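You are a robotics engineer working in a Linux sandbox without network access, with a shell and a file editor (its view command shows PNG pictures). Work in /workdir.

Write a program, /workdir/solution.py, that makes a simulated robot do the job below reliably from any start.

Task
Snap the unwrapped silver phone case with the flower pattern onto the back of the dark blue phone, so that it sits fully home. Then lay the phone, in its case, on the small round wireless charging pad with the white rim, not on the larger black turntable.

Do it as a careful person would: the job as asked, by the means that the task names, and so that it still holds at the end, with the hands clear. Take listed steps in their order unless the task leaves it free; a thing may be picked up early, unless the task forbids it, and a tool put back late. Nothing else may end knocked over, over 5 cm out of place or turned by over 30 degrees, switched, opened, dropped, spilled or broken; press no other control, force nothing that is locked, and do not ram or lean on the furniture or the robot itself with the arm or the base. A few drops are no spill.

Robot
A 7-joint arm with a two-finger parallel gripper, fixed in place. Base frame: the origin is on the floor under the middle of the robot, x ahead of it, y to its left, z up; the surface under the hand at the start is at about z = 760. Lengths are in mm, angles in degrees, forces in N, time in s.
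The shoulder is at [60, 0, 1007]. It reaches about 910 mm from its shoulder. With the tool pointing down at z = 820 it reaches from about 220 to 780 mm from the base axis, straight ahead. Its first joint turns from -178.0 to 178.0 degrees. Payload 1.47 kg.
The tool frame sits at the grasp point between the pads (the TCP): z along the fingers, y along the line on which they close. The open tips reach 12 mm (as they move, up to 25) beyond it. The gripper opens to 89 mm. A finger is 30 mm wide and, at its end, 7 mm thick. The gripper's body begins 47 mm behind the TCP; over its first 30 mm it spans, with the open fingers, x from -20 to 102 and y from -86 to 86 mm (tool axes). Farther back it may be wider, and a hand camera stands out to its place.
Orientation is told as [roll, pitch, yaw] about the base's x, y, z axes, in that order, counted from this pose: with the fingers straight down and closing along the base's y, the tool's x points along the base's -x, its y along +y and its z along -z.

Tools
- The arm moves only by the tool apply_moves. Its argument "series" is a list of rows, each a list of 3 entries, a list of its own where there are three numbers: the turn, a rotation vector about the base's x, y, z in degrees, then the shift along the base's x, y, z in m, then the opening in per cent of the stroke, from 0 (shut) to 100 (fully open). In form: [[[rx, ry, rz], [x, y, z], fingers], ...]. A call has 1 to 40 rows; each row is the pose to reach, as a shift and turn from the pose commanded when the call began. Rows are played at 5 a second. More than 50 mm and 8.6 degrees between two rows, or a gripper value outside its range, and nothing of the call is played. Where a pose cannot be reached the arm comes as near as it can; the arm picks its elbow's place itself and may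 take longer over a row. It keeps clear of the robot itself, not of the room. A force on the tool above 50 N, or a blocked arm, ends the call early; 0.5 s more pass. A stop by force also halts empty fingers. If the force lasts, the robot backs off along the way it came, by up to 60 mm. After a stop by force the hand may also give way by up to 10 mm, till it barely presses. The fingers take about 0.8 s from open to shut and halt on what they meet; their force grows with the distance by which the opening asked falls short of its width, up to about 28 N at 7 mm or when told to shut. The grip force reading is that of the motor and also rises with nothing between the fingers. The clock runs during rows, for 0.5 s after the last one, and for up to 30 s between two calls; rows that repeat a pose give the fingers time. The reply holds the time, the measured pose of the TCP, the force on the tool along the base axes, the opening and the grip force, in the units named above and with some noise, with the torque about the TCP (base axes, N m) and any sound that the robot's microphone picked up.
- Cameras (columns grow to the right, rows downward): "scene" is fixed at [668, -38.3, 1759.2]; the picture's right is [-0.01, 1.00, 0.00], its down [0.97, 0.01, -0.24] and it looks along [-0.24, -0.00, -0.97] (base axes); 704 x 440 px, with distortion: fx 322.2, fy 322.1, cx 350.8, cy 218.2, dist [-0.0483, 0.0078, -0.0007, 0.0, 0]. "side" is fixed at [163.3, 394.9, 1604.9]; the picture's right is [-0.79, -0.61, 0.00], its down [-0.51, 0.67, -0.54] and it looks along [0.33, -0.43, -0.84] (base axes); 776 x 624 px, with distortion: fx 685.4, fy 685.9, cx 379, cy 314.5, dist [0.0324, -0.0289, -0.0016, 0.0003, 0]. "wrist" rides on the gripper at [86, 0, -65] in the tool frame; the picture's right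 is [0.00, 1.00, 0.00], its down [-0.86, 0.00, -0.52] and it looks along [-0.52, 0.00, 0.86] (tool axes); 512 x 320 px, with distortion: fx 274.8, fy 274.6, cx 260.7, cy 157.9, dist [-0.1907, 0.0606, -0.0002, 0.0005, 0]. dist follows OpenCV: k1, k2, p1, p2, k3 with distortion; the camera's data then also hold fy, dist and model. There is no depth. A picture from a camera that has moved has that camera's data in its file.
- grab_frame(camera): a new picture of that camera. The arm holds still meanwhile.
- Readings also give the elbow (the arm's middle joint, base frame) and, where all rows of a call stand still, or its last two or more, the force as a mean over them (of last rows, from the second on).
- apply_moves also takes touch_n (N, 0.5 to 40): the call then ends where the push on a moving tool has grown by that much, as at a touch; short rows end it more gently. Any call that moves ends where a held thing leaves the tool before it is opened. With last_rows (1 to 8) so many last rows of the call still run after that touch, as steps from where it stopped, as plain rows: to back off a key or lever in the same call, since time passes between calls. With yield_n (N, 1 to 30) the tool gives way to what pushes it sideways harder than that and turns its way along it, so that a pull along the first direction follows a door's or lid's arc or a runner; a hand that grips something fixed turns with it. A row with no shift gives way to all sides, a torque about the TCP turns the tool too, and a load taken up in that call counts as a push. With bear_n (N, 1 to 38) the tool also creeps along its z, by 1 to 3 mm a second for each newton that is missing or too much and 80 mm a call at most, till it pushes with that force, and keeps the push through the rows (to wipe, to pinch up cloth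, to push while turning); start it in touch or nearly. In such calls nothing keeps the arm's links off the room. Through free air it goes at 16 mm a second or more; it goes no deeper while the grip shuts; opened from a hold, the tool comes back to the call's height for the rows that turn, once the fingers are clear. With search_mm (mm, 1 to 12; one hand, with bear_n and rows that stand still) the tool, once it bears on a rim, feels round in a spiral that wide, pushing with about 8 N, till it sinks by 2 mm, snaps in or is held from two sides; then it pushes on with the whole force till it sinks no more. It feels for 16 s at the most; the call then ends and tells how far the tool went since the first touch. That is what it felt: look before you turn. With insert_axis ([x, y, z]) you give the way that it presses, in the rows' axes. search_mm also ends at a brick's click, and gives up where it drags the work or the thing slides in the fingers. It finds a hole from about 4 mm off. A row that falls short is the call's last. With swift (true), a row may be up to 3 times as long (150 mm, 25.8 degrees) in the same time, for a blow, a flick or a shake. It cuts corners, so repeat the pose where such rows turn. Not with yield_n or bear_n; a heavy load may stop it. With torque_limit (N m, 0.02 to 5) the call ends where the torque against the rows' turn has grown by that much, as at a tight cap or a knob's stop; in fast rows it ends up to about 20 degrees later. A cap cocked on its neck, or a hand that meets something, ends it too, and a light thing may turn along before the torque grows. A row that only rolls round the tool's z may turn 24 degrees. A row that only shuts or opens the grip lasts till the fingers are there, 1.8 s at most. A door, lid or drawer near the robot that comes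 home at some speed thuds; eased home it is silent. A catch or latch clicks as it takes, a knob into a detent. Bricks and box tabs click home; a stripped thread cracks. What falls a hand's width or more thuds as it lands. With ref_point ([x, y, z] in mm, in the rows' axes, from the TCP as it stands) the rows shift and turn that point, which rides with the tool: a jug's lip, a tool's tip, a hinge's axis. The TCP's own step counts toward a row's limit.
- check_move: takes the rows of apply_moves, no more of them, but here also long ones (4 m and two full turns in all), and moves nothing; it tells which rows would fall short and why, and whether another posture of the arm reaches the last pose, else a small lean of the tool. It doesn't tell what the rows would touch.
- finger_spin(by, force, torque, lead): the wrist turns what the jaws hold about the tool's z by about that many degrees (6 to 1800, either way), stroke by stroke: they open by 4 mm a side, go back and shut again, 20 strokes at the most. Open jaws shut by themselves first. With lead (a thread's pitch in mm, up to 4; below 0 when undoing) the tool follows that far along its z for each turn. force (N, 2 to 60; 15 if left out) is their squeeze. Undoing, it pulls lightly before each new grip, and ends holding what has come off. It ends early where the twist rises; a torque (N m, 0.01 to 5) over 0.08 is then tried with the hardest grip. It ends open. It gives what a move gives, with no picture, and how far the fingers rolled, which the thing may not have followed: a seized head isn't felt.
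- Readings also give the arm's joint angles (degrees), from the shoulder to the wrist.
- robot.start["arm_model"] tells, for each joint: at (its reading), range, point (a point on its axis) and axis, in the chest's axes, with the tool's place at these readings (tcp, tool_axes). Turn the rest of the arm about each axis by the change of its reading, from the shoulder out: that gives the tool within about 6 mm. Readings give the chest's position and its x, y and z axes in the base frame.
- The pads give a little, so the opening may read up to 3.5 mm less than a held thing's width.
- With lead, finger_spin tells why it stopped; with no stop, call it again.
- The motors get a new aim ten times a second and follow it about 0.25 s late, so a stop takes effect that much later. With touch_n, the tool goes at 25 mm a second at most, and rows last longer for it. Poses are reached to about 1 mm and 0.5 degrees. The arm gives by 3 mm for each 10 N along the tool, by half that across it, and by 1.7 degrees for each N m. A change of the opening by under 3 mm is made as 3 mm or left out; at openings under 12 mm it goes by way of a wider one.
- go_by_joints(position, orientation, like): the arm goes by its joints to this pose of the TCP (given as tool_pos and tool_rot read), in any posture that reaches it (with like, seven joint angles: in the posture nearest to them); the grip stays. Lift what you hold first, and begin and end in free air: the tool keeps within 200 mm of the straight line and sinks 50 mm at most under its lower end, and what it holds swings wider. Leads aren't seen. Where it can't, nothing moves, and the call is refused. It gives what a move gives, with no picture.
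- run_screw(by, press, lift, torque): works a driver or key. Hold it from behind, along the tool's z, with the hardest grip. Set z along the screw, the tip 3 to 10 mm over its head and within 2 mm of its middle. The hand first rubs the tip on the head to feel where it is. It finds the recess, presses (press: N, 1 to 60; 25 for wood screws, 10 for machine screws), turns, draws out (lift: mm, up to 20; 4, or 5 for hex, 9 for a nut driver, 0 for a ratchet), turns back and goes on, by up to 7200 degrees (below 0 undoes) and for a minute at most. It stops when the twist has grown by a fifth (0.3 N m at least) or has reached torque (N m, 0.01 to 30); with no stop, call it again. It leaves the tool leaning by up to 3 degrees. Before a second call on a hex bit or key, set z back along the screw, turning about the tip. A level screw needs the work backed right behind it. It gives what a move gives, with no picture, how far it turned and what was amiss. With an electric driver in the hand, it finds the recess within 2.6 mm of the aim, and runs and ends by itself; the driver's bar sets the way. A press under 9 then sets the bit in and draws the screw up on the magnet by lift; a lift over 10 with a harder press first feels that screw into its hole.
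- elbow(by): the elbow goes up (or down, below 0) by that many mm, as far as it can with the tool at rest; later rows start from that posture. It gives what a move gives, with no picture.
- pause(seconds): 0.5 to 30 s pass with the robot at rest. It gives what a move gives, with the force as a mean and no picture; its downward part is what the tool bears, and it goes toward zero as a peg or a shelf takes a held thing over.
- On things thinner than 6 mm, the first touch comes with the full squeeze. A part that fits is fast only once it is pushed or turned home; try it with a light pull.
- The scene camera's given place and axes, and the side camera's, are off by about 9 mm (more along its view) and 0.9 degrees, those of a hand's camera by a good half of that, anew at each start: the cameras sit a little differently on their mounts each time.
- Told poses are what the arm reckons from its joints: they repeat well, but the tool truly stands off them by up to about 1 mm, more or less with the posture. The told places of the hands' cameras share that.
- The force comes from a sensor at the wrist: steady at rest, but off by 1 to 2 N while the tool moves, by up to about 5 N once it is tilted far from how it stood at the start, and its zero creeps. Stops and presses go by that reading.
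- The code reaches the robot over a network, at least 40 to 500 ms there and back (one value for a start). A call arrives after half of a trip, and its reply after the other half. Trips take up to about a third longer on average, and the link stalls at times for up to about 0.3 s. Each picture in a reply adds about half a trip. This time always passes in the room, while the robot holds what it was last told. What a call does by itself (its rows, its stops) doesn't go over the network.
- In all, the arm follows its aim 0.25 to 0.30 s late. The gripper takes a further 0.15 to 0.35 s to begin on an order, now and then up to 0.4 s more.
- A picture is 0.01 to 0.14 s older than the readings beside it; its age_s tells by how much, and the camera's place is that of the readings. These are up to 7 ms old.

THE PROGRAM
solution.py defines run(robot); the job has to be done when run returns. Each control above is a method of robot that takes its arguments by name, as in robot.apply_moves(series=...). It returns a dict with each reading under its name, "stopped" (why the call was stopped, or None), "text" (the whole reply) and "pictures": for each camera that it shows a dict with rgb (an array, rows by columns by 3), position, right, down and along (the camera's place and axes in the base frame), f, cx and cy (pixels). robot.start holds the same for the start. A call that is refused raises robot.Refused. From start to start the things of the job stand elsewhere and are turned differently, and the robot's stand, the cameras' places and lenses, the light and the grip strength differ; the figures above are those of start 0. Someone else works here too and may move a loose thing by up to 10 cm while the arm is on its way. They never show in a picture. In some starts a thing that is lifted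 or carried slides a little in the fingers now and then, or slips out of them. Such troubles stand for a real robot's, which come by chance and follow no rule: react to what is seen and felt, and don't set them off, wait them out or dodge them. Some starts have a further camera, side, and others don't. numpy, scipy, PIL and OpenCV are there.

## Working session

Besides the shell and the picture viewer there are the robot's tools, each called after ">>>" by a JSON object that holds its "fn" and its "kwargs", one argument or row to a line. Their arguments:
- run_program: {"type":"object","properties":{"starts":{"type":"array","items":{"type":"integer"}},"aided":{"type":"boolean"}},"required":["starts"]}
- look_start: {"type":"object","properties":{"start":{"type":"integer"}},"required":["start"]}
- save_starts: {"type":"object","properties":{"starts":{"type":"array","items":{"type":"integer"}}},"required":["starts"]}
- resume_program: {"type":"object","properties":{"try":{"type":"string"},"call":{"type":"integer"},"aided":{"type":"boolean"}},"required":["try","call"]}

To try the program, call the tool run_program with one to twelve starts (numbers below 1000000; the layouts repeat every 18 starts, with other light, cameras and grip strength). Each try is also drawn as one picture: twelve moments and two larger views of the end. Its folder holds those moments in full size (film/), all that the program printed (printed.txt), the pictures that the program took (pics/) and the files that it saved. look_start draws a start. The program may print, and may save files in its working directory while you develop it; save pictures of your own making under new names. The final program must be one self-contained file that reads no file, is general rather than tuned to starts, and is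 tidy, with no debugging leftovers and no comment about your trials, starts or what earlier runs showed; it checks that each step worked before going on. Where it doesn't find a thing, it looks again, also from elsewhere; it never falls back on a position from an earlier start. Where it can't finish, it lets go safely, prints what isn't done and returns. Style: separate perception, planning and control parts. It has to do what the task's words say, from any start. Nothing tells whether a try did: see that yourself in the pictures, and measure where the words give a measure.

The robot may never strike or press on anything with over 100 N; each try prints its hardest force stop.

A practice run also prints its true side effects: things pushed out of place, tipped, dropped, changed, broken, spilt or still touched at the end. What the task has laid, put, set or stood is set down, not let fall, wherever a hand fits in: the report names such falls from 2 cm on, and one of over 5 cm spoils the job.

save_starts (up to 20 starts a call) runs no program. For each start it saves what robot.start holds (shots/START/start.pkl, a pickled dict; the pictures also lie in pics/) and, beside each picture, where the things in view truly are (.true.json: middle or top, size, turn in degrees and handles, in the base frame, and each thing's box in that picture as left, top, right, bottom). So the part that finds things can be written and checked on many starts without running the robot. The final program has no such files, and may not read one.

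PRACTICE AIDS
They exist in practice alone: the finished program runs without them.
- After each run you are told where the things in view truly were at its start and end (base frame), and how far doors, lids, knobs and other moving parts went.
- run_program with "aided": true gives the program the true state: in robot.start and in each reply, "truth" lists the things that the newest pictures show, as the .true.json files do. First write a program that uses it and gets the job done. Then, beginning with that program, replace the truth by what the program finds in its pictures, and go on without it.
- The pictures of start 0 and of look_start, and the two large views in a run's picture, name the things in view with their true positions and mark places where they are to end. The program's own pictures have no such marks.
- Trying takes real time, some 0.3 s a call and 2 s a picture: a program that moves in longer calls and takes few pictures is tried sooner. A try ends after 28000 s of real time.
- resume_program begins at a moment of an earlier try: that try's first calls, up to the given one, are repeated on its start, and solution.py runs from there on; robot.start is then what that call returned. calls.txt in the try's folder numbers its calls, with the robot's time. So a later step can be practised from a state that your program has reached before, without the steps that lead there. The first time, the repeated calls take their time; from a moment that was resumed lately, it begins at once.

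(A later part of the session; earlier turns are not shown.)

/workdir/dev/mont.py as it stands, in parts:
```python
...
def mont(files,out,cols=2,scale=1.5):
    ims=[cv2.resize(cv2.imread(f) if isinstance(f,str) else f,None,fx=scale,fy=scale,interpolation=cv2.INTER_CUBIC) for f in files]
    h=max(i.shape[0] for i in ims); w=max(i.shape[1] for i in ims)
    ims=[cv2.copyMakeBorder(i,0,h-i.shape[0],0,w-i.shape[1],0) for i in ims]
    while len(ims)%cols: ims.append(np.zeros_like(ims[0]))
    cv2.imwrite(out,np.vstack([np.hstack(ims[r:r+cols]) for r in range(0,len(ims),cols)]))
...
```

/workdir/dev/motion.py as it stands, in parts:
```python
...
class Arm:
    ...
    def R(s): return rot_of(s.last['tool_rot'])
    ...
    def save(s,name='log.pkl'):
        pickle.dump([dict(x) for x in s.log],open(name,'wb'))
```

>>> {"fn": "run_program", "kwargs": {
  "starts": [0,4,8,13,17],
  "aided": true
}}

```text
start 0: the program ran to its end; ended at 45 s after 29 calls; force stops 0; side effects: none; picture: runs/004_start0/film.png
truly, at the start (base frame, mm): phone middle [374.0, 202.0, 765.0], turned 78.0 degrees; charging pad top [850.0, 30.0, 769.0], turned -90.0 degrees; spray pump middle [575.0, -385.0, 891.0], slid to -0.0 (shut 0.0, open 6.0); silver flower phone case middle [420.0, 0.0, 766.0], turned -90.0 degrees; screen cleaner spray middle [575.0, -385.0, 819.0], turned -90.0 degrees; microfibre cloth middle [594.0, -202.0, 761.0], its own corners [[518.0, -136.0, 761.0], [529.0, -274.0, 761.0], [666.0, -267.0, 761.0], [655.0, -130.0, 761.0]], 100% lying open; printer 7 key middle [716.0, -308.0, 813.0], slid to -0.0 (shut 0.0, open 2.0); printer 8 key middle [716.0, -336.0, 813.0], slid to -0.0 (shut 0.0, open 2.0); printer 9 key middle [716.0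, -364.0, 813.0], slid to -0.0 (shut 0.0, open 2.0); printer 4 key middle [741.0, -308.0, 813.0], slid to -0.0 (shut 0.0, open 2.0); printer print key middle [716.0, -392.0, 813.0], slid to -0.0 (shut 0.0, open 2.0); printer 5 key middle [741.0, -336.0, 813.0], slid to -0.0 (shut 0.0, open 2.0); turntable power key middle [732.0, -145.0, 776.0], slid to -0.0 (shut 0.0, open 2.0)
truly, at the end (base frame, mm): phone middle [374.0, 202.0, 765.0], turned 78.0 degrees; charging pad top [850.0, 30.0, 769.0], turned -90.0 degrees; wireless charging pad middle [850.0, 30.0, 764.0], turned -90.0 degrees; turntable platter middle [810.0, -145.0, 796.0], turned to -0.0 degrees (shut 0.0, open 360.0); wireless charging pad cord middle [965.0, 32.0, 786.0]; wireless charging pad plug middle [1004.0, 30.0, 880.0], turned -90.0 degrees; display turntable middle [810.0, -145.0, 775.0], turned -90.0 degrees; turntable power key middle [732.0, -145.0, 776.0], slid to -0.0 (shut 0.0, open 2.0); display turntable cord middle [961.0, -142.0, 785.0]; display turntable plug middle [1004.0, -145.0, 880.0], turned -90.0 degrees; microfibre cloth middle [594.0, -202.0, 761.0], its own corners [[518.0, -136.0, 761.0], [529.0, -274.0, 761.0], [666.0, -267.0, 761.0], [655.0, -130.0, 761.0]], 100% lying open; clear argyle phone case middle [925.0, 309.0, 766.0], turned -88.0 degrees; empty case bag middle [919.0, 307.0, 760.0]; red flower phone case middle [766.0, 358.0, 767.0], turned -84.0 degrees; printer 1 key middle [766.0, -308.0, 813.0], slid to -0.0 (shut 0.0, open 2.0); red flower case bag middle [763.0, 357.0, 767.0]
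truly, parts that move: spray pump slides from 0 (shut) to 6 (open) mm: -0 at the start, -0 to -0 on the way, -0 at the end; printer 7 key slides from 0 (shut) to 2 (open) mm: -0 at the start, -0 to -0 on the way, -0 at the end; printer 8 key slides from 0 (shut) to 2 (open) mm: -0 at the start, -0 to -0 on the way, -0 at the end; printer 9 key slides from 0 (shut) to 2 (open) mm: -0 at the start, -0 to -0 on the way, -0 at the end; printer 4 key slides from 0 (shut) to 2 (open) mm: -0 at the start, -0 to -0 on the way, -0 at the end; printer print key slides from 0 (shut) to 2 (open) mm: -0 at the start, -0 to -0 on the way, -0 at the end; printer 5 key slides from 0 (shut) to 2 (open) mm: -0 at the start, -0 to -0 on the way, -0 at the end; turntable power key slides from 0 (shut) to 2 (open) mm: -0 at the start, -0 to -0 on the way, -0 at the end
[2.8, -26.0, 4.8, 136.4, 2.3, 69.4, 6.3]

start 4: the program ran to its end; ended at 40 s after 29 calls; force stops 0; side effects: none; picture: runs/004_start4/film.png
truly, at the start (base frame, mm): phone middle [617.0, 224.0, 765.0], turned -120.0 degrees; charging pad top [800.0, 30.0, 769.0], turned -90.0 degrees; red flower phone case middle [716.0, 358.0, 767.0], turned -84.0 degrees; silver flower phone case middle [370.0, 0.0, 766.0], turned -90.0 degrees; red flower case bag middle [713.0, 357.0, 767.0]; black dragon phone case middle [726.0, 473.0, 767.0], turned -87.0 degrees; black dragon case bag middle [724.0, 473.0, 766.0]; wireless charging pad middle [800.0, 30.0, 764.0], turned -90.0 degrees
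truly, at the end (base frame, mm): phone middle [617.0, 224.0, 765.0], turned -120.0 degrees; charging pad top [800.0, 30.0, 769.0], turned -90.0 degrees; wireless charging pad middle [800.0, 30.0, 764.0], turned -90.0 degrees; turntable platter middle [760.0, -145.0, 796.0], turned to -0.0 degrees (shut 0.0, open 360.0); wireless charging pad cord middle [915.0, 32.0, 786.0]; display turntable middle [760.0, -145.0, 775.0], turned -90.0 degrees; wireless charging pad plug middle [954.0, 30.0, 880.0], turned -90.0 degrees; display turntable cord middle [911.0, -142.0, 785.0]; display turntable plug middle [954.0, -145.0, 880.0], turned -90.0 degrees; microfibre cloth middle [544.0, -202.0, 761.0], its own corners [[468.0, -136.0, 761.0], [479.0, -274.0, 761.0], [616.0, -267.0, 761.0], [605.0, -130.0, 761.0]], 100% lying open; clear argyle phone case middle [875.0, 309.0, 766.0], turned -88.0 degrees; empty case bag middle [869.0, 307.0, 760.0]; red flower phone case middle [716.0, 358.0, 767.0], turned -84.0 degrees; red flower case bag middle [713.0, 357.0, 767.0]; printer lid middle [794.0, -350.0, 831.0], turned to -0.0 degrees (shut 0.0, open 100.0); silver flower phone case middle [370.0, 0.0, 766.0], turned -90.0 degrees
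truly, parts that move: turntable power key slides from 0 (shut) to 2 (open) mm: -0 at the start, -0 to -0 on the way, -0 at the end; turntable platter turns from 0 (shut) to 360 (open) degrees: -0 at the start, -0 to -0 on the way, -0 at the end; phone power key slides from 0 (shut) to 1 (open) mm: -0 at the start, -0 to -0 on the way, -0 at the end; volume down key slides from 0 (shut) to 1 (open) mm: -0 at the start, -0 to -0 on the way, -0 at the end; volume up key slides from 0 (shut) to 1 (open) mm: -0 at the start, -0 to -0 on the way, -0 at the end; printer lid turns from 0 (shut) to 100 (open) degrees: -0 at the start, -0 to -0 on the way, -0 at the end
[-6.4, -26.3, 12.4, 136.0, 6.2, 70.0, 2.5]

start 8: the program ran to its end; ended at 36 s after 29 calls; force stops 0; side effects: none; picture: runs/004_start8/film.png
truly, at the start (base frame, mm): phone middle [536.0, 96.0, 765.0], turned 81.0 degrees; charging pad top [800.0, 130.0, 769.0], turned -90.0 degrees; spray pump middle [525.0, -285.0, 891.0], slid to -0.0 (shut 0.0, open 6.0); screen cleaner spray middle [525.0, -285.0, 819.0], turned -90.0 degrees; printer 9 key middle [666.0, -264.0, 813.0], slid to -0.0 (shut 0.0, open 2.0); printer print key middle [666.0, -292.0, 813.0], slid to -0.0 (shut 0.0, open 2.0); printer 8 key middle [666.0, -236.0, 813.0], slid to -0.0 (shut 0.0, open 2.0); printer 7 key middle [666.0, -208.0, 813.0], slid to -0.0 (shut 0.0, open 2.0); microfibre cloth middle [544.0, -102.0, 761.0], its own corners [[468.0, -36.0, 761.0], [479.0, -174.0, 761.0], [616.0, -167.0, 761.0], [605.0, -30.0, 761.0]], 100% lying open; printer 6 key middle [691.0, -264.0, 813.0], slid to -0.0 (shut 0.0, open 2.0); printer 0 key middle [691.0, -292.0, 813.0], slid to -0.0 (shut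 0.0, open 2.0); printer 5 key middle [691.0, -236.0, 813.0], slid to -0.0 (shut 0.0, open 2.0); printer 4 key middle [691.0, -208.0, 813.0], slid to -0.0 (shut 0.0, open 2.0); printer 3 key middle [716.0, -264.0, 813.0], slid to -0.0 (shut 0.0, open 2.0); printer clear key middle [716.0, -292.0, 813.0], slid to -0.0 (shut 0.0, open 2.0); printer 2 key middle [716.0, -236.0, 813.0], slid to -0.0 (shut 0.0, open 2.0)
truly, at the end (base frame, mm): phone middle [536.0, 96.0, 765.0], turned 81.0 degrees; charging pad top [800.0, 130.0, 769.0], turned -90.0 degrees; wireless charging pad middle [800.0, 130.0, 764.0], turned -90.0 degrees; turntable platter middle [760.0, -45.0, 796.0], turned to -0.0 degrees (shut 0.0, open 360.0); wireless charging pad cord middle [916.0, 132.0, 786.0]; wireless charging pad plug middle [954.0, 130.0, 880.0], turned -90.0 degrees; display turntable middle [760.0, -45.0, 775.0], turned -90.0 degrees; turntable power key middle [682.0, -45.0, 776.0], slid to -0.0 (shut 0.0, open 2.0); display turntable cord middle [911.0, -42.0, 785.0]; display turntable plug middle [954.0, -45.0, 880.0], turned -90.0 degrees; microfibre cloth middle [544.0, -102.0, 761.0], its own corners [[468.0, -36.0, 761.0], [479.0, -174.0, 761.0], [616.0, -167.0, 761.0], [605.0, -30.0, 761.0]], 100% lying open; clear argyle phone case middle [875.0, 409.0, 766.0], turned -88.0 degrees; empty case bag middle [869.0, 407.0, 760.0]; printer 1 key middle [716.0, -208.0, 813.0], slid to -0.0 (shut 0.0, open 2.0); red flower phone case middle [716.0, 458.0, 767.0], turned -84.0 degrees; printer 4 key middle [691.0, -208.0, 813.0], slid to -0.0 (shut 0.0, open 2.0)
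truly, parts that move: spray pump slides from 0 (shut) to 6 (open) mm: -0 at the start, -0 to -0 on the way, -0 at the end; printer 9 key slides from 0 (shut) to 2 (open) mm: -0 at the start, -0 to -0 on the way, -0 at the end; printer print key slides from 0 (shut) to 2 (open) mm: -0 at the start, -0 to -0 on the way, -0 at the end; printer 8 key slides from 0 (shut) to 2 (open) mm: -0 at the start, -0 to -0 on the way, -0 at the end; printer 7 key slides from 0 (shut) to 2 (open) mm: -0 at the start, -0 to -0 on the way, -0 at the end; printer 6 key slides from 0 (shut) to 2 (open) mm: -0 at the start, -0 to -0 on the way, -0 at the end; printer 0 key slides from 0 (shut) to 2 (open) mm: -0 at the start, -0 to -0 on the way, -0 at the end; printer 5 key slides from 0 (shut) to 2 (open) mm: -0 at the start, -0 to -0 on the way, -0 at the end
[2.3, -25.9, 5.3, 136.3, 2.3, 69.6, 6.3]

start 13: the program ran to its end; ended at 49 s after 29 calls; force stops 0; side effects: none; picture: runs/004_start13/film.png
truly, at the start (base frame, mm): phone middle [311.0, 400.0, 765.0], turned -164.0 degrees; charging pad top [800.0, 80.0, 769.0], turned -90.0 degrees; silver flower phone case middle [370.0, 50.0, 766.0], turned -90.0 degrees; microfibre cloth middle [544.0, -152.0, 761.0], its own corners [[468.0, -86.0, 761.0], [479.0, -224.0, 761.0], [616.0, -217.0, 761.0], [605.0, -80.0, 761.0]], 100% lying open; turntable power key middle [682.0, -95.0, 776.0], slid to -0.0 (shut 0.0, open 2.0); spray pump middle [525.0, -335.0, 891.0], slid to -0.0 (shut 0.0, open 6.0); turntable platter middle [760.0, -95.0, 796.0], turned to -0.0 degrees (shut 0.0, open 360.0); display turntable middle [760.0, -95.0, 775.0], turned -90.0 degrees; printer 7 key middle [666.0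, -258.0, 813.0], slid to -0.0 (shut 0.0, open 2.0); screen cleaner spray middle [525.0, -335.0, 819.0], turned -90.0 degrees; printer 4 key middle [691.0, -258.0, 813.0], slid to -0.0 (shut 0.0, open 2.0); printer 8 key middle [666.0, -286.0, 813.0], slid to -0.0 (shut 0.0, open 2.0); wireless charging pad middle [800.0, 80.0, 764.0], turned -90.0 degrees; printer 1 key middle [716.0, -258.0, 813.0], slid to -0.0 (shut 0.0, open 2.0); printer 5 key middle [691.0, -286.0, 813.0], slid to -0.0 (shut 0.0, open 2.0); printer 9 key middle [666.0, -314.0, 813.0], slid to -0.0 (shut 0.0, open 2.0)
truly, at the end (base frame, mm): phone middle [311.0, 400.0, 765.0], turned -164.0 degrees; charging pad top [800.0, 80.0, 769.0], turned -90.0 degrees; wireless charging pad middle [800.0, 80.0, 764.0], turned -90.0 degrees; turntable platter middle [760.0, -95.0, 796.0], turned to -0.0 degrees (shut 0.0, open 360.0); wireless charging pad cord middle [916.0, 82.0, 786.0]; wireless charging pad plug middle [954.0, 80.0, 880.0], turned -90.0 degrees; display turntable middle [760.0, -95.0, 775.0], turned -90.0 degrees; turntable power key middle [682.0, -95.0, 776.0], slid to -0.0 (shut 0.0, open 2.0); display turntable cord middle [911.0, -92.0, 785.0]; display turntable plug middle [954.0, -95.0, 880.0], turned -90.0 degrees; microfibre cloth middle [544.0, -152.0, 761.0], its own corners [[468.0, -86.0, 761.0], [479.0, -224.0, 761.0], [616.0, -217.0, 761.0], [605.0, -80.0, 761.0]], 100% lying open; clear argyle phone case middle [875.0, 359.0, 766.0], turned -88.0 degrees; empty case bag middle [869.0, 357.0, 760.0]; printer 1 key middle [716.0, -258.0, 813.0], slid to -0.0 (shut 0.0, open 2.0); red flower phone case middle [716.0, 408.0, 767.0], turned -84.0 degrees; printer 4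 key middle [691.0, -258.0, 813.0], slid to -0.0 (shut 0.0, open 2.0)
truly, parts that move: turntable power key slides from 0 (shut) to 2 (open) mm: -0 at the start, -0 to -0 on the way, -0 at the end; spray pump slides from 0 (shut) to 6 (open) mm: -0 at the start, -0 to -0 on the way, -0 at the end; turntable platter turns from 0 (shut) to 360 (open) degrees: -0 at the start, -0 to -0 on the way, -0 at the end; printer 7 key slides from 0 (shut) to 2 (open) mm: -0 at the start, -0 to -0 on the way, -0 at the end; printer 4 key slides from 0 (shut) to 2 (open) mm: -0 at the start, -0 to -0 on the way, -0 at the end; printer 8 key slides from 0 (shut) to 2 (open) mm: -0 at the start, -0 to -0 on the way, -0 at the end; printer 1 key slides from 0 (shut) to 2 (open) mm: -0 at the start, -0 to -0 on the way, -0 at the end; printer 5 key slides from 0 (shut) to 2 (open) mm: -0 at the start, -0 to -0 on the way, -0 at the end
[134.2, 38.0, -136.6, 135.1, 25.8, 76.0, -15.5]

start 17: the program ran to its end; ended at 41 s after 29 calls; force stops 0; side effects: none; picture: runs/004_start17/film.png
truly, at the start (base frame, mm): phone middle [578.0, 234.0, 765.0], turned 179.0 degrees; charging pad top [800.0, 80.0, 769.0], turned -90.0 degrees; microfibre cloth middle [544.0, -152.0, 761.0], its own corners [[468.0, -86.0, 761.0], [479.0, -224.0, 761.0], [616.0, -217.0, 761.0], [605.0, -80.0, 761.0]], 100% lying open; silver flower phone case middle [370.0, 50.0, 766.0], turned -90.0 degrees; spray pump middle [525.0, -335.0, 891.0], slid to -0.0 (shut 0.0, open 6.0); turntable power key middle [682.0, -95.0, 776.0], slid to -0.0 (shut 0.0, open 2.0); screen cleaner spray middle [525.0, -335.0, 819.0], turned -90.0 degrees; printer 7 key middle [666.0, -258.0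, 813.0], slid to -0.0 (shut 0.0, open 2.0); printer 8 key middle [666.0, -286.0, 813.0], slid to -0.0 (shut 0.0, open 2.0); printer 4 key middle [691.0, -258.0, 813.0], slid to -0.0 (shut 0.0, open 2.0); printer 5 key middle [691.0, -286.0, 813.0], slid to -0.0 (shut 0.0, open 2.0); printer 9 key middle [666.0, -314.0, 813.0], slid to -0.0 (shut 0.0, open 2.0); printer 1 key middle [716.0, -258.0, 813.0], slid to -0.0 (shut 0.0, open 2.0); turntable platter middle [760.0, -95.0, 796.0], turned to -0.0 degrees (shut 0.0, open 360.0); printer 6 key middle [691.0, -314.0, 813.0], slid to -0.0 (shut 0.0, open 2.0); printer 2 key middle [716.0, -286.0, 813.0], slid to -0.0 (shut 0.0, open 2.0)
truly, at the end (base frame, mm): phone middle [578.0, 234.0, 765.0], turned 179.0 degrees; charging pad top [800.0, 80.0, 769.0], turned -90.0 degrees; wireless charging pad middle [800.0, 80.0, 764.0], turned -90.0 degrees; turntable platter middle [760.0, -95.0, 796.0], turned to -0.0 degrees (shut 0.0, open 360.0); wireless charging pad cord middle [916.0, 82.0, 786.0]; wireless charging pad plug middle [954.0, 80.0, 880.0], turned -90.0 degrees; display turntable middle [760.0, -95.0, 775.0], turned -90.0 degrees; display turntable cord middle [911.0, -92.0, 785.0]; display turntable plug middle [954.0, -95.0, 880.0], turned -90.0 degrees; microfibre cloth middle [544.0, -152.0, 761.0], its own corners [[468.0, -86.0, 761.0], [479.0, -224.0, 761.0], [616.0, -217.0, 761.0], [605.0, -80.0, 761.0]], 100% lying open; clear argyle phone case middle [875.0, 359.0, 766.0], turned -88.0 degrees; empty case bag middle [869.0, 357.0, 760.0]; red flower phone case middle [716.0, 408.0, 767.0], turned -84.0 degrees; printer 1 key middle [716.0, -258.0, 813.0], slid to -0.0 (shut 0.0, open 2.0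); red flower case bag middle [713.0, 407.0, 767.0]; printer 4 key middle [691.0, -258.0, 813.0], slid to -0.0 (shut 0.0, open 2.0)
truly, parts that move: spray pump slides from 0 (shut) to 6 (open) mm: -0 at the start, -0 to -0 on the way, -0 at the end; turntable power key slides from 0 (shut) to 2 (open) mm: -0 at the start, -0 to -0 on the way, -0 at the end; printer 7 key slides from 0 (shut) to 2 (open) mm: -0 at the start, -0 to -0 on the way, -0 at the end; printer 8 key slides from 0 (shut) to 2 (open) mm: -0 at the start, -0 to -0 on the way, -0 at the end; printer 4 key slides from 0 (shut) to 2 (open) mm: -0 at the start, -0 to -0 on the way, -0 at the end; printer 5 key slides from 0 (shut) to 2 (open) mm: -0 at the start, -0 to -0 on the way, -0 at the end; printer 9 key slides from 0 (shut) to 2 (open) mm: -0 at the start, -0 to -0 on the way, -0 at the end; printer 1 key slides from 0 (shut) to 2 (open) mm: -0 at the start, -0 to -0 on the way, -0 at the end
[-45.2, -37.6, 43.1, 134.9, 25.3, 75.7, -15.2]
```

```bash
cd /workdir; cat > dev/geo.py <<'E'
import numpy as np, cv2, pickle
from scipy.spatial.transform import Rotation as Rot
from scipy.optimize import least_squares
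class View:
    def __init__(s,pic,d=None):
        s.pic=pic; s.rgb=pic['rgb']; s.dist=np.array(pic['dist'],float)
        A=np.array([pic['right'],pic['down'],pic['along']],float).T
        u,_,vt=np.linalg.svd(A); s.A0=u@vt; s.p0=np.array(pic['position'],float)
        s.set(np.zeros(6) if d is None else d)
    def set(s,d):
        s.A=s.A0@Rot.from_rotvec(np.radians(d[3:6])).as_matrix(); s.p=s.p0+s.A0@d[:3]
        e=np.zeros(10); e[:len(d)]=d
        s.f=np.array([s.pic['f'],s.pic['fy']])*(1+e[6]/100); s.c=np.array([s.pic['cx'],s.pic['cy']])+e[7:9]; s.dk=e[9]/100
        return s
    def project(s,X):
        q=(np.asarray(X,float)-s.p)@s.A
        z=np.maximum(q[...,2],1e-3); x=q[...,0]/z; y=q[...,1]/z; r2=x*x+y*y
        k1,k2,p1,p2,k3=s.dist; k1=k1+s.dk
        g=1+r2*(k1+r2*(k2+r2*k3))
        return np.stack([x*g+2*p1*x*y+p2*(r2+2*x*x),y*g+p1*(r2+2*y*y)+2*p2*x*y],-1)*s.f+s.c
    def sample(s,X,img=None):
        uv=s.project(X).astype(np.float32)
        return cv2.remap(s.rgb if img is None else img,uv[...,0],uv[...,1],cv2.INTER_CUBIC)
def grid(hx,hy,res):
    x=np.arange(-hx,hx+1e-6,res); y=np.arange(hy,-hy-1e-6,-res)
    X,Y=np.meshgrid(x,y); return np.stack([X,Y,0*X],-1)
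def load(run): return pickle.load(open(f'/workdir/runs/{run}/log.pkl','rb'))
E
cat > /tmp/a.py <<'E'
import sys; sys.path.insert(0,'dev')
from geo import *; from mont import mont
ims=[]
for run,c in (('004_start0',(420,0)),('004_start4',(370,0)),('004_start8',(370,100)),('004_start13',(370,50)),('004_start17',(370,50))):
    L=load(run)
    for k in (2,3,4):
        v=View(L[k]['pictures']['wrist'])
        ims.append(v.sample(grid(85,53,1/3)+[c[0],c[1],772])[...,::-1])
mont(ims,'/tmp/m.png',3,1)
E
python3 /tmp/a.py
```

```text
(no output)
```

View /tmp/m.png

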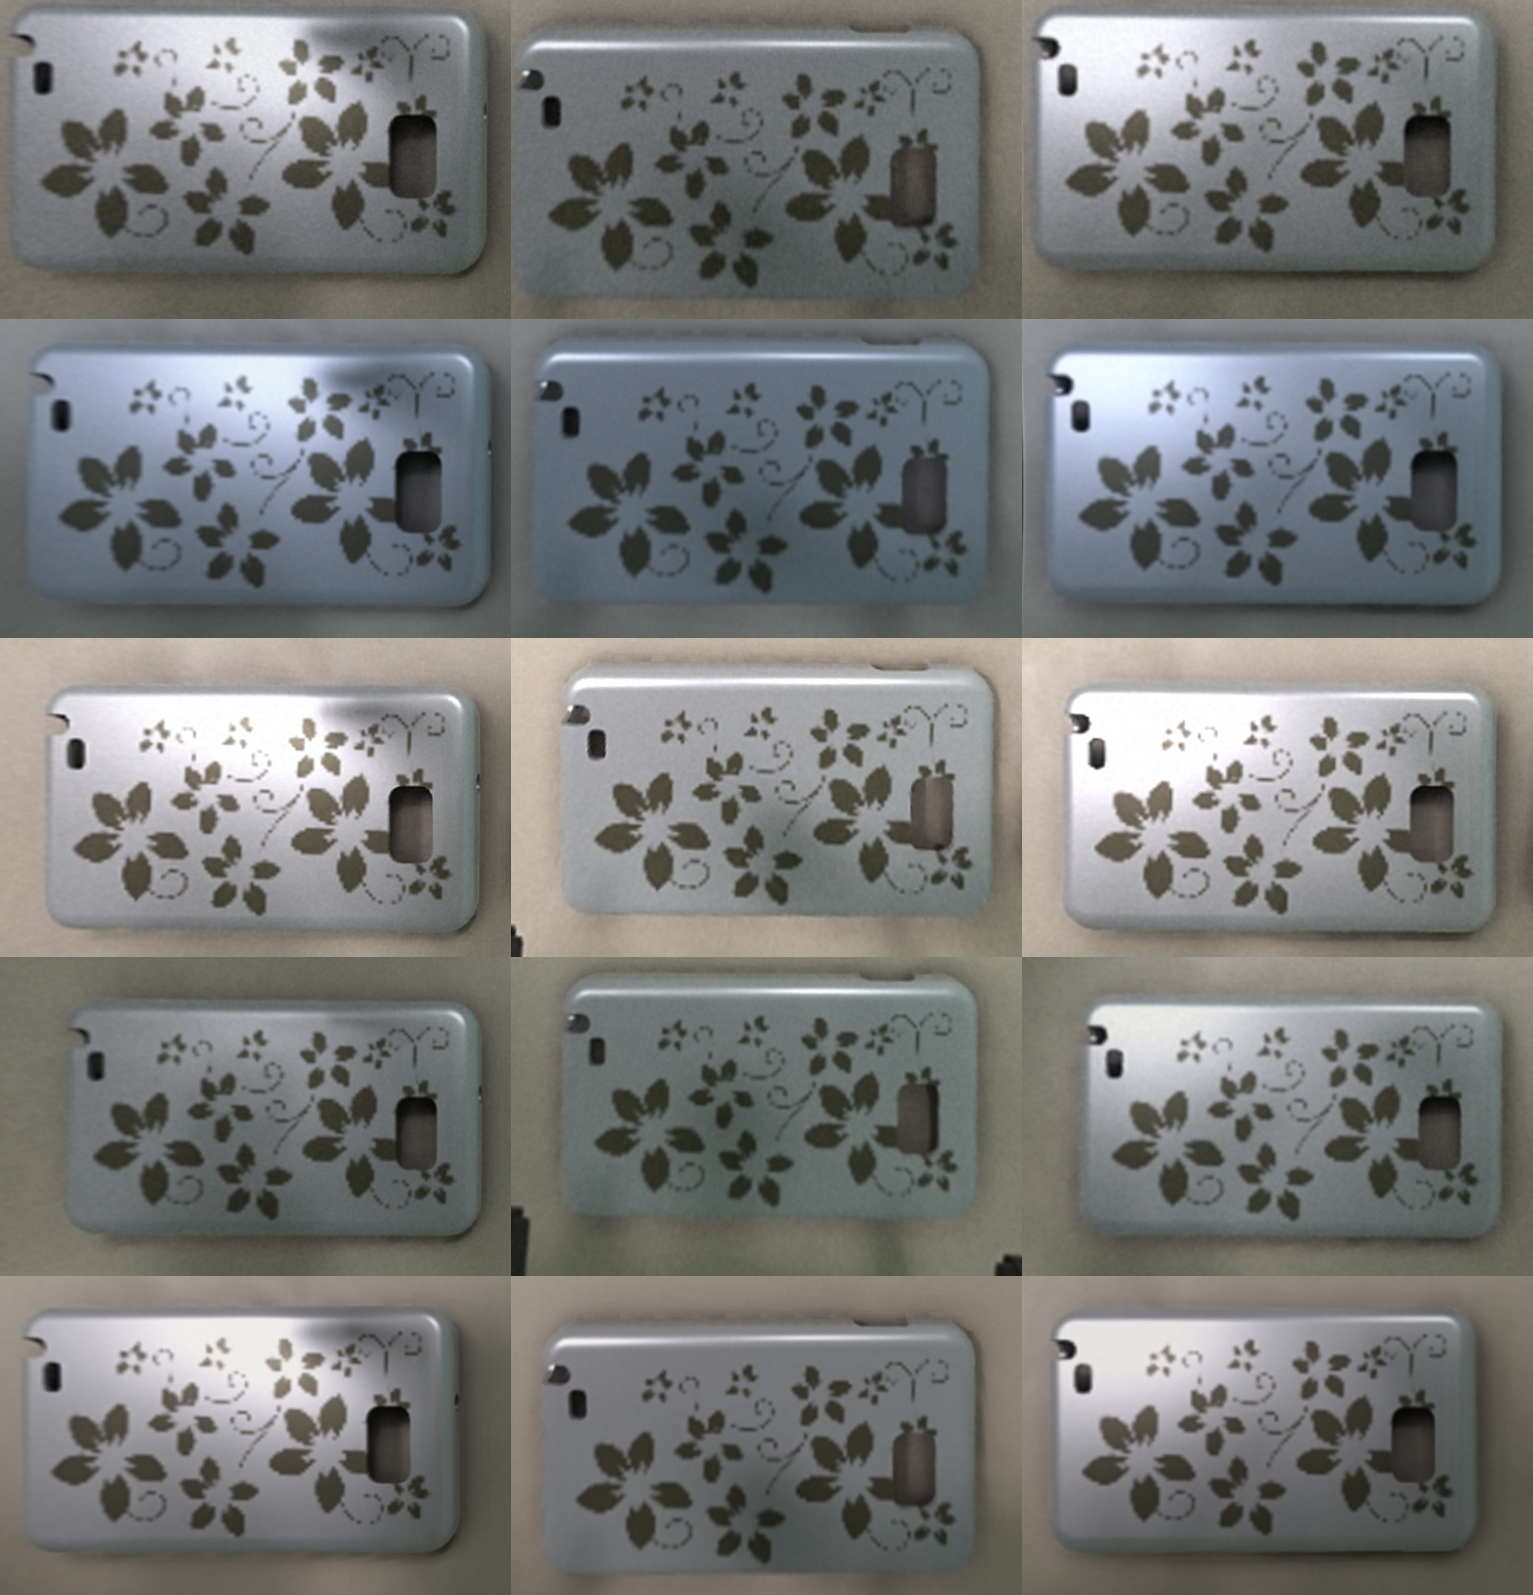

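```bash
cd /workdir; cat > dev/petal.py <<'E'
from geo import *
RES=0.4
G=grid(74,42,RES)
def darkness(gray,res):
    k=int(14/res)|1
    sm=cv2.GaussianBlur(gray,(0,0),max(0.3/res,0.5))
    bg=cv2.morphologyEx(sm,cv2.MORPH_CLOSE,cv2.getStructuringElement(cv2.MORPH_ELLIPSE,(k,k)))
    return sm,bg
def labels(P,margin):
    best=np.full(G.shape[:2],float(margin)); lab=np.full(G.shape[:2],len(P))
    for i,(x,y,a,b,t) in enumerate(P):
        c,s=np.cos(np.radians(t)),np.sin(np.radians(t)); dx=G[...,0]-x; dy=G[...,1]-y
        u=dx*c+dy*s; v=-dx*s+dy*c
        d=np.hypot(u,v)*(1-1/np.maximum(np.hypot(u/a,v/b),1e-6))
        m=d<best; best[m]=d[m]; lab[m]=i
    return lab
def measure(view,R,p,P,lab):
    X=G@R.T+p
    g=view.sample(X,view.rgb[...,1:].mean(2).astype(np.float32))
    sm,bg=darkness(g,RES)
    out=[]
    for i,(x,y,a,b,t) in enumerate(P):
        m=lab==i
        fg=np.percentile(sm[m],10); con=np.median(bg[m])-fg
        w=np.clip(((bg[m]-sm[m])/np.maximum(bg[m]-fg,1)-0.35)/0.3,0,1)
        area=w.sum()*RES**2
        c=(w@G[m])/max(w.sum(),1e-6)
        out.append([*c[:2],area/(np.pi*a*b),con/max(np.median(bg[m]),1)])
    return np.array(out)
E
cat > /tmp/a.py <<'E'
import sys; sys.path.insert(0,'dev')
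from petal import *; from mont import mont
L=load('004_start17'); v=View(L[4]['pictures']['wrist'])
g=v.sample(G+[370-4,50+1,772+6],v.rgb[...,1:].mean(2).astype(np.float32))
sm,bg=darkness(g,RES)
m=((sm/bg)<0.62).astype(np.uint8)
m=cv2.morphologyEx(m,cv2.MORPH_OPEN,cv2.getStructuringElement(cv2.MORPH_ELLIPSE,(5,5)))
n,lab=cv2.connectedComponents(m,connectivity=4)
im=cv2.cvtColor(cv2.resize(g,None,fx=3,fy=3).clip(0,255).astype(np.uint8),cv2.COLOR_GRAY2BGR)
P=[]
for i in range(1,n):
    q=G[lab==i][:,:2]; 
    if len(q)*RES**2<6: continue
    w,V=np.linalg.eigh(np.cov(q.T)); c=q.mean(0)
    e=[*c,2*np.sqrt(w[1]),2*np.sqrt(w[0]),np.degrees(np.arctan2(V[1,1],V[0,1]))%180]; P.append(e)
    px=(int((c[0]+74)/RES*3),int((42-c[1])/RES*3))
    cv2.ellipse(im,px,(int(e[2]/RES*3),int(e[3]/RES*3)),-e[4],0,360,(0,0,255)); cv2.putText(im,str(len(P)-1),px,0,0.5,(0,255,255))
    print(len(P)-1,np.round(e,1))
np.save('/tmp/P0.npy',P); cv2.imwrite('/tmp/m.png',im)
E
python3 /tmp/a.py
```

```text
0 [-33.6  39.7  26.3   2.9   0.6]
1 [ 50.5  40.1  10.5   2.4 178.3]
2 [-61.8  27.    3.6   2.4 127.6]
3 [ 17.   26.    3.    2.  106.2]
4 [25.6 22.5  3.   2.3 15.8]
5 [ 13.5  21.3   2.5   1.8 144.2]
6 [-56.8  17.2   5.    3.1  91.2]
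7 [ 24.3  15.1   3.5   2.3 132.1]
8 [16.1 14.   3.1  2.3 58.1]
9 [-13.2  11.6   3.4   2.2  69.3]
10 [51.7 11.4  1.9  1.5 82.6]
11 [-19.5   9.8   3.2   2.1 123.8]
12 [49.4  5.   7.5  4.9  4.7]
13 [32.1  5.1  5.7  4.1 72.3]
14 [-36.5   2.6   5.5   3.6  70.2]
15 [ 21.8   1.9   5.9   4.  128.7]
16 [-22.3   2.5   3.3   2.4 173.9]
17 [-46.3  -0.4   5.9   4.  132.5]
18 [ -8.1   2.2   2.9   2.3 143.6]
19 [-14.5  -3.4   3.8   2.6  81.9]
20 [18.2 -9.7  5.8  4.   0.6]
21 [ 38.9  -9.6   3.8   3.1 119.8]
22 [-26.8 -11.6   5.8   3.9 156.1]
23 [-49.9 -12.3   6.    4.3   7. ]
24 [ -9.5 -15.3   7.9   3.6  47.8]
25 [ 31.  -18.6   6.1   4.2  82.3]
26 [-36.8 -21.2   6.4   4.4  83.9]
27 [ 58.8 -17.6   3.6   2.2 113.5]
28 [  3.8 -18.9   3.9   2.6   3.5]
29 [ 51.5 -23.7   2.4   1.6  31. ]
30 [ -9.2 -26.8   4.1   2.8  45.1]
31 [ 58.  -24.8   2.    1.6 112.7]
32 [  0.8 -28.2   4.5   3.2 112.5]
33 [ 36.4 -39.3  10.2   1.2   0.6]
```

View /tmp/m.png

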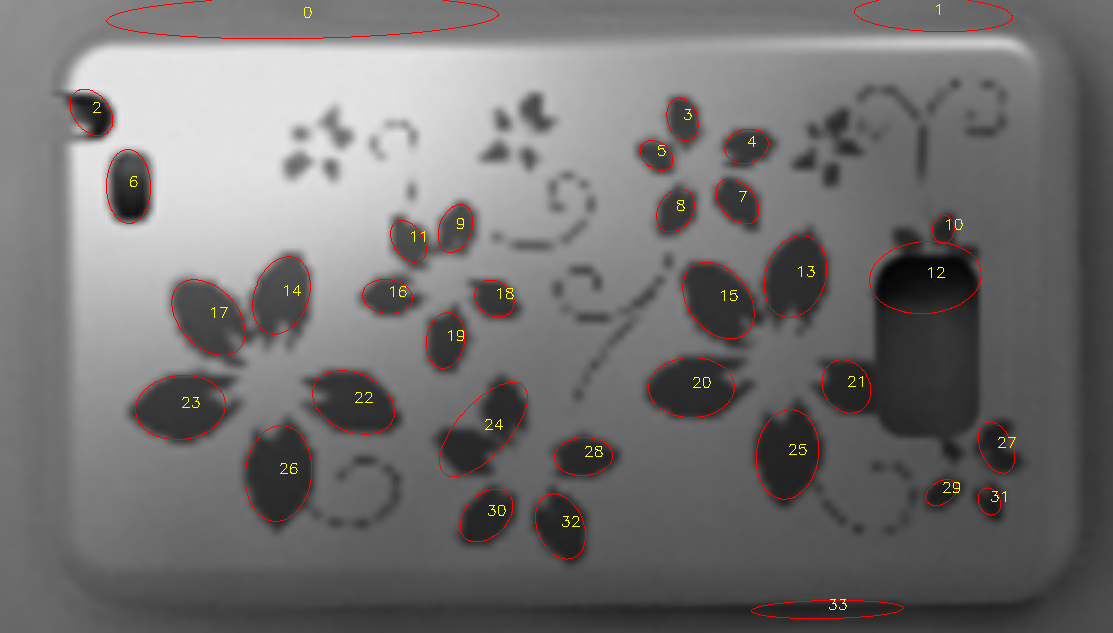

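```bash
cd /workdir; cat > dev/ba.py <<'E'
import sys; sys.path.insert(0,'dev')
from petal import *
P=np.load('/tmp/P0.npy')
P=np.vstack([P[[3,4,5,7,8,9,11,13,14,15,16,17,18,19,20,22,23,25,26,27,28,29,30,32]],[[-6.5,-11.8,3.8,2.5,60],[-12.3,-18.2,3.6,3,0]]])
def template(P,res,hx=70,hy=39):
    g=grid(hx,hy,res); t=np.zeros(g.shape[:2],np.float32)
    for x,y,a,b,th in P:
        c,s=np.cos(np.radians(th)),np.sin(np.radians(th)); dx=g[...,0]-x; dy=g[...,1]-y
        t+=np.hypot((dx*c+dy*s)/a,(-dx*s+dy*c)/b)<1
    return cv2.GaussianBlur(t,(0,0),1/res)
def coarse(v,c,P):
    t=template(P,1); best=(-1,)
    for dz in range(-20,21,4):
        g=grid(100,70,1)+[c[0],c[1],772+dz]
        sm,bg=darkness(v.sample(g,v.rgb[...,1:].mean(2).astype(np.float32)),1)
        r=cv2.matchTemplate(np.clip(1-sm/np.maximum(bg,1),0,.5),t,cv2.TM_CCOEFF_NORMED); _,m,_,l=cv2.minMaxLoc(r)
        if m>best[0]: best=(m,g[l[1]+39,l[0]+70])
    return best
def refine(v,R,p,P,labs):
    M=np.c_[P[:,:2],np.zeros(len(P))]
    for lab in labs:
        o=measure(v,R,p,P,lab); ok=(o[:,2]>0.55)&(o[:,2]<1.6)&(o[:,3]>0.15)
        uv=v.project(np.c_[o[:,:2],np.zeros(len(P))]@R.T+p)
        h,w=v.rgb.shape[:2]; ok&=(uv[:,0]>12)&(uv[:,0]<w-12)&(uv[:,1]>12)&(uv[:,1]<h-12)
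        f=lambda x:(v.project(M[ok]@(Rot.from_rotvec(np.radians(x[3:])).as_matrix()@R).T+p+x[:3])-uv[ok]).ravel()
        s=least_squares(f,np.zeros(6),loss='soft_l1',f_scale=0.3)
        R=Rot.from_rotvec(np.radians(s.x[3:])).as_matrix()@R; p=p+s.x[:3]
    return R,p,uv,ok,np.sqrt(np.mean(s.fun**2)),o
runs=(('004_start0',(420,0)),('004_start4',(370,0)),('004_start8',(370,100)),('004_start13',(370,50)),('004_start17',(370,50)))
for it in range(2):
    labs=[labels(P,m) for m in (3,2,1.3,1.3)]
    obs=[]; ar=[]
    for r,(run,c) in enumerate(runs):
        L=load(run)
        for k in range(1,7):
            v=View(L[k]['pictures']['wrist']); m,p=coarse(v,c,P)
            R,p,uv,ok,rms,o=refine(v,np.eye(3),p,P,labs); ar.append(o[:,2])
            if it and r<2: print(run,k,round(m,2),np.round(p,1),ok.sum(),round(rms,2))
            obs.append((r,v,uv,ok))
    n=len(P); NP=int(sys.argv[1])
    def res(x):
        M=x[:3*n].reshape(n,3); out=[]
        for r,v,uv,ok in obs:
            y=x[3*n+r*(NP+4):3*n+(r+1)*(NP+4)]; c=runs[r][1]
            v.set(y[4:]); Rz=Rot.from_euler('z',y[3],degrees=True).as_matrix()
            out.append((v.project(M[ok]@Rz.T+[c[0],c[1],772]+y[:3])-uv[ok]).ravel())
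        for r in range(len(runs)): out.append(x[3*n+r*(NP+4):][:4]*0.05)
        return np.concatenate(out)
    x0=np.r_[np.c_[P[:,:2],np.zeros(n)].ravel(),np.zeros(len(runs)*(NP+4))]
    s=least_squares(res,x0); s=least_squares(res,s.x,loss='soft_l1',f_scale=0.2)
    M=s.x[:3*n].reshape(n,3); sc=np.ptp(M[:,0])/np.ptp(P[:,0])
    P[:,:2]=M[:,:2]; P[:,2:4]*=np.sqrt(np.median(ar,0))[:,None]
    print('rms',np.sqrt(np.mean(s.fun**2)),np.median(abs(s.fun)),sc)
np.set_printoptions(suppress=True,linewidth=150)
print(np.round(s.x[3*n:].reshape(len(runs),-1),2)); print(np.round(np.c_[P,M[:,2]],2)); np.save('/tmp/P1.npy',P)
E
python3 dev/ba.py 6; python3 dev/ba.py 10 | grep -A6 rms | tail -7
```

```text
rms 0.16610735206327046 0.07346681301505953 1.0579978952294578
004_start0 1 0.8 [422.3   6.8 782.2] 26 0.06
004_start0 2 0.76 [423.    6.5 782.3] 26 0.07
004_start0 3 0.78 [414.1   2.4 782.2] 26 0.06
004_start0 4 0.79 [417.9   6.7 782.5] 26 0.06
004_start0 5 0.75 [427.4  -1.9 782.5] 26 0.09
004_start0 6 0.73 [423.1   6.2 782.2] 26 0.16
004_start4 1 0.79 [374.    1.3 779.3] 26 0.07
004_start4 2 0.76 [374.1   1.4 779.2] 26 0.08
004_start4 3 0.8 [368.5   3.7 779.1] 26 0.08
004_start4 4 0.81 [370.    1.6 779.9] 26 0.06
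004_start4 5 0.77 [372.4  -4.2 779.5] 26 0.08
004_start4 6 0.75 [373.9   0.9 779.2] 26 0.17
rms 0.16631854583039815 0.07484282604023917 0.9996471760288447
[[ 0.62 -0.1   0.04  0.06  5.41 -2.56 10.25  0.45  0.45 -0.17]
 [ 0.06 -0.39 -0.5   0.01  0.35 -1.06  9.15 -0.04  0.53 -0.16]
 [-0.08 -0.04 -0.15  0.15 -4.22 -1.6   0.18 -0.36  0.24 -0.33]
 [-0.45  0.37  0.1  -0.4  -0.32  3.75 -5.24  0.19 -0.24  0.06]
 [-0.14  0.16  0.52  0.18  1.54 -7.3  -3.96 -0.29  0.1   0.2 ]]
[[ 18.01  26.61   3.58   2.4  106.22  -0.6 ]
 [ 27.14  22.86   3.53   2.67  15.84  -0.67]
 [ 14.29  21.67   2.97   2.14 144.17  -0.58]
 [ 25.66  14.99   4.04   2.66 132.14  -0.66]
 [ 16.89  13.78   3.65   2.64  58.08  -0.56]
 [-14.15  11.42   4.04   2.64  69.31  -0.59]
 [-20.64   9.6    3.96   2.64 123.8   -0.61]
 [ 33.8    4.19   6.31   4.56  72.26  -0.67]
 [-39.04   1.9    6.31   4.21  70.24  -0.58]
 [ 23.05   0.8    6.53   4.51 128.7   -0.6 ]
 [-23.58   2.15   3.97   2.81 173.91  -0.61]
 [-49.1   -1.02   6.73   4.51 132.53  -0.62]
 [ -8.82   1.6    3.41   2.7  143.63  -0.59]
 [-15.6   -4.2    4.37   2.97  81.94  -0.58]
 [ 19.35 -11.07   6.5    4.5    0.64  -0.58]
 [-28.86 -12.91   6.4    4.32 156.07  -0.62]
 [-52.96 -13.32   6.83   4.87   7.05  -0.57]
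 [ 32.54 -20.6    6.67   4.63  82.34  -0.62]
 [-39.36 -22.92   7.06   4.85  83.93  -0.58]
 [ 62.05 -19.84   4.06   2.44 113.5   -0.57]
 [  3.66 -20.81   4.46   2.96   3.46  -0.62]
 [ 54.27 -26.16   2.92   1.92  30.96  -0.55]
 [-10.06 -29.12   4.77   3.23  45.1   -0.57]
 [  0.41 -30.57   5.02   3.51 112.54  -0.6 ]
 [ -7.63 -14.12   4.56   3.    60.    -0.59]
 [-12.88 -19.66   4.1    3.41   0.    -0.59]]
rms 0.15665120828228044 0.07169398479153699 0.9996240463018167
[[ 0.61 -0.1   0.09  0.05  5.42 -3.01 10.31  0.57  0.39 -0.17 -0.17 -0.33 -1.11 -0.12]
 [ 0.06 -0.38 -0.55  0.06  0.4  -1.55  9.98  0.11  1.46 -0.27 -0.72  4.57 -1.2   0.6 ]
 [-0.07 -0.04 -0.21  0.13 -4.16 -2.12  1.2   0.16  0.56 -0.35 -0.81  1.64 -2.99  0.3 ]
 [-0.45  0.37  0.14 -0.41 -0.33  3.28 -5.09  0.34  0.1   0.05 -0.31  1.63 -1.22  0.74]
 [-0.14  0.16  0.53  0.17  1.57 -7.79 -3.44 -0.17  0.29  0.19 -0.49  0.95 -1.06  0.29]]
[[ 18.07  26.72   3.59   2.41 106.22  -0.95]
```

```bash
cd /workdir; cat > /tmp/a.py <<'E'
import sys; sys.path.insert(0,'dev')
from geo import *; from mont import mont
D={'004_start0':([5.41,-2.56,10.25,0.45,0.45,-0.17],(374,202),78),'004_start4':([0.35,-1.06,9.15,-0.04,0.53,-0.16],(617,224),-120),'004_start8':([-4.22,-1.6,0.18,-0.36,0.24,-0.33],(536,96),81),'004_start13':([-0.32,3.75,-5.24,0.19,-0.24,0.06],(311,400),-164),'004_start17':([1.54,-7.3,-3.96,-0.29,0.1,0.2],(578,234),179)}
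ims=[]
for run,(d,c,y) in D.items():
    L=load(run)
    for k in (7,8,10):
        v=View(L[k]['pictures']['wrist'],np.array(d))
        R=Rot.from_euler('z',y+90,degrees=True).as_matrix()
        ims.append(v.sample(grid(85,50,1/3)@R.T+[c[0],c[1],766])[...,::-1])
mont(ims,'/tmp/m.png',3,1)
E
python3 /tmp/a.py
```

```text
(no output)
```

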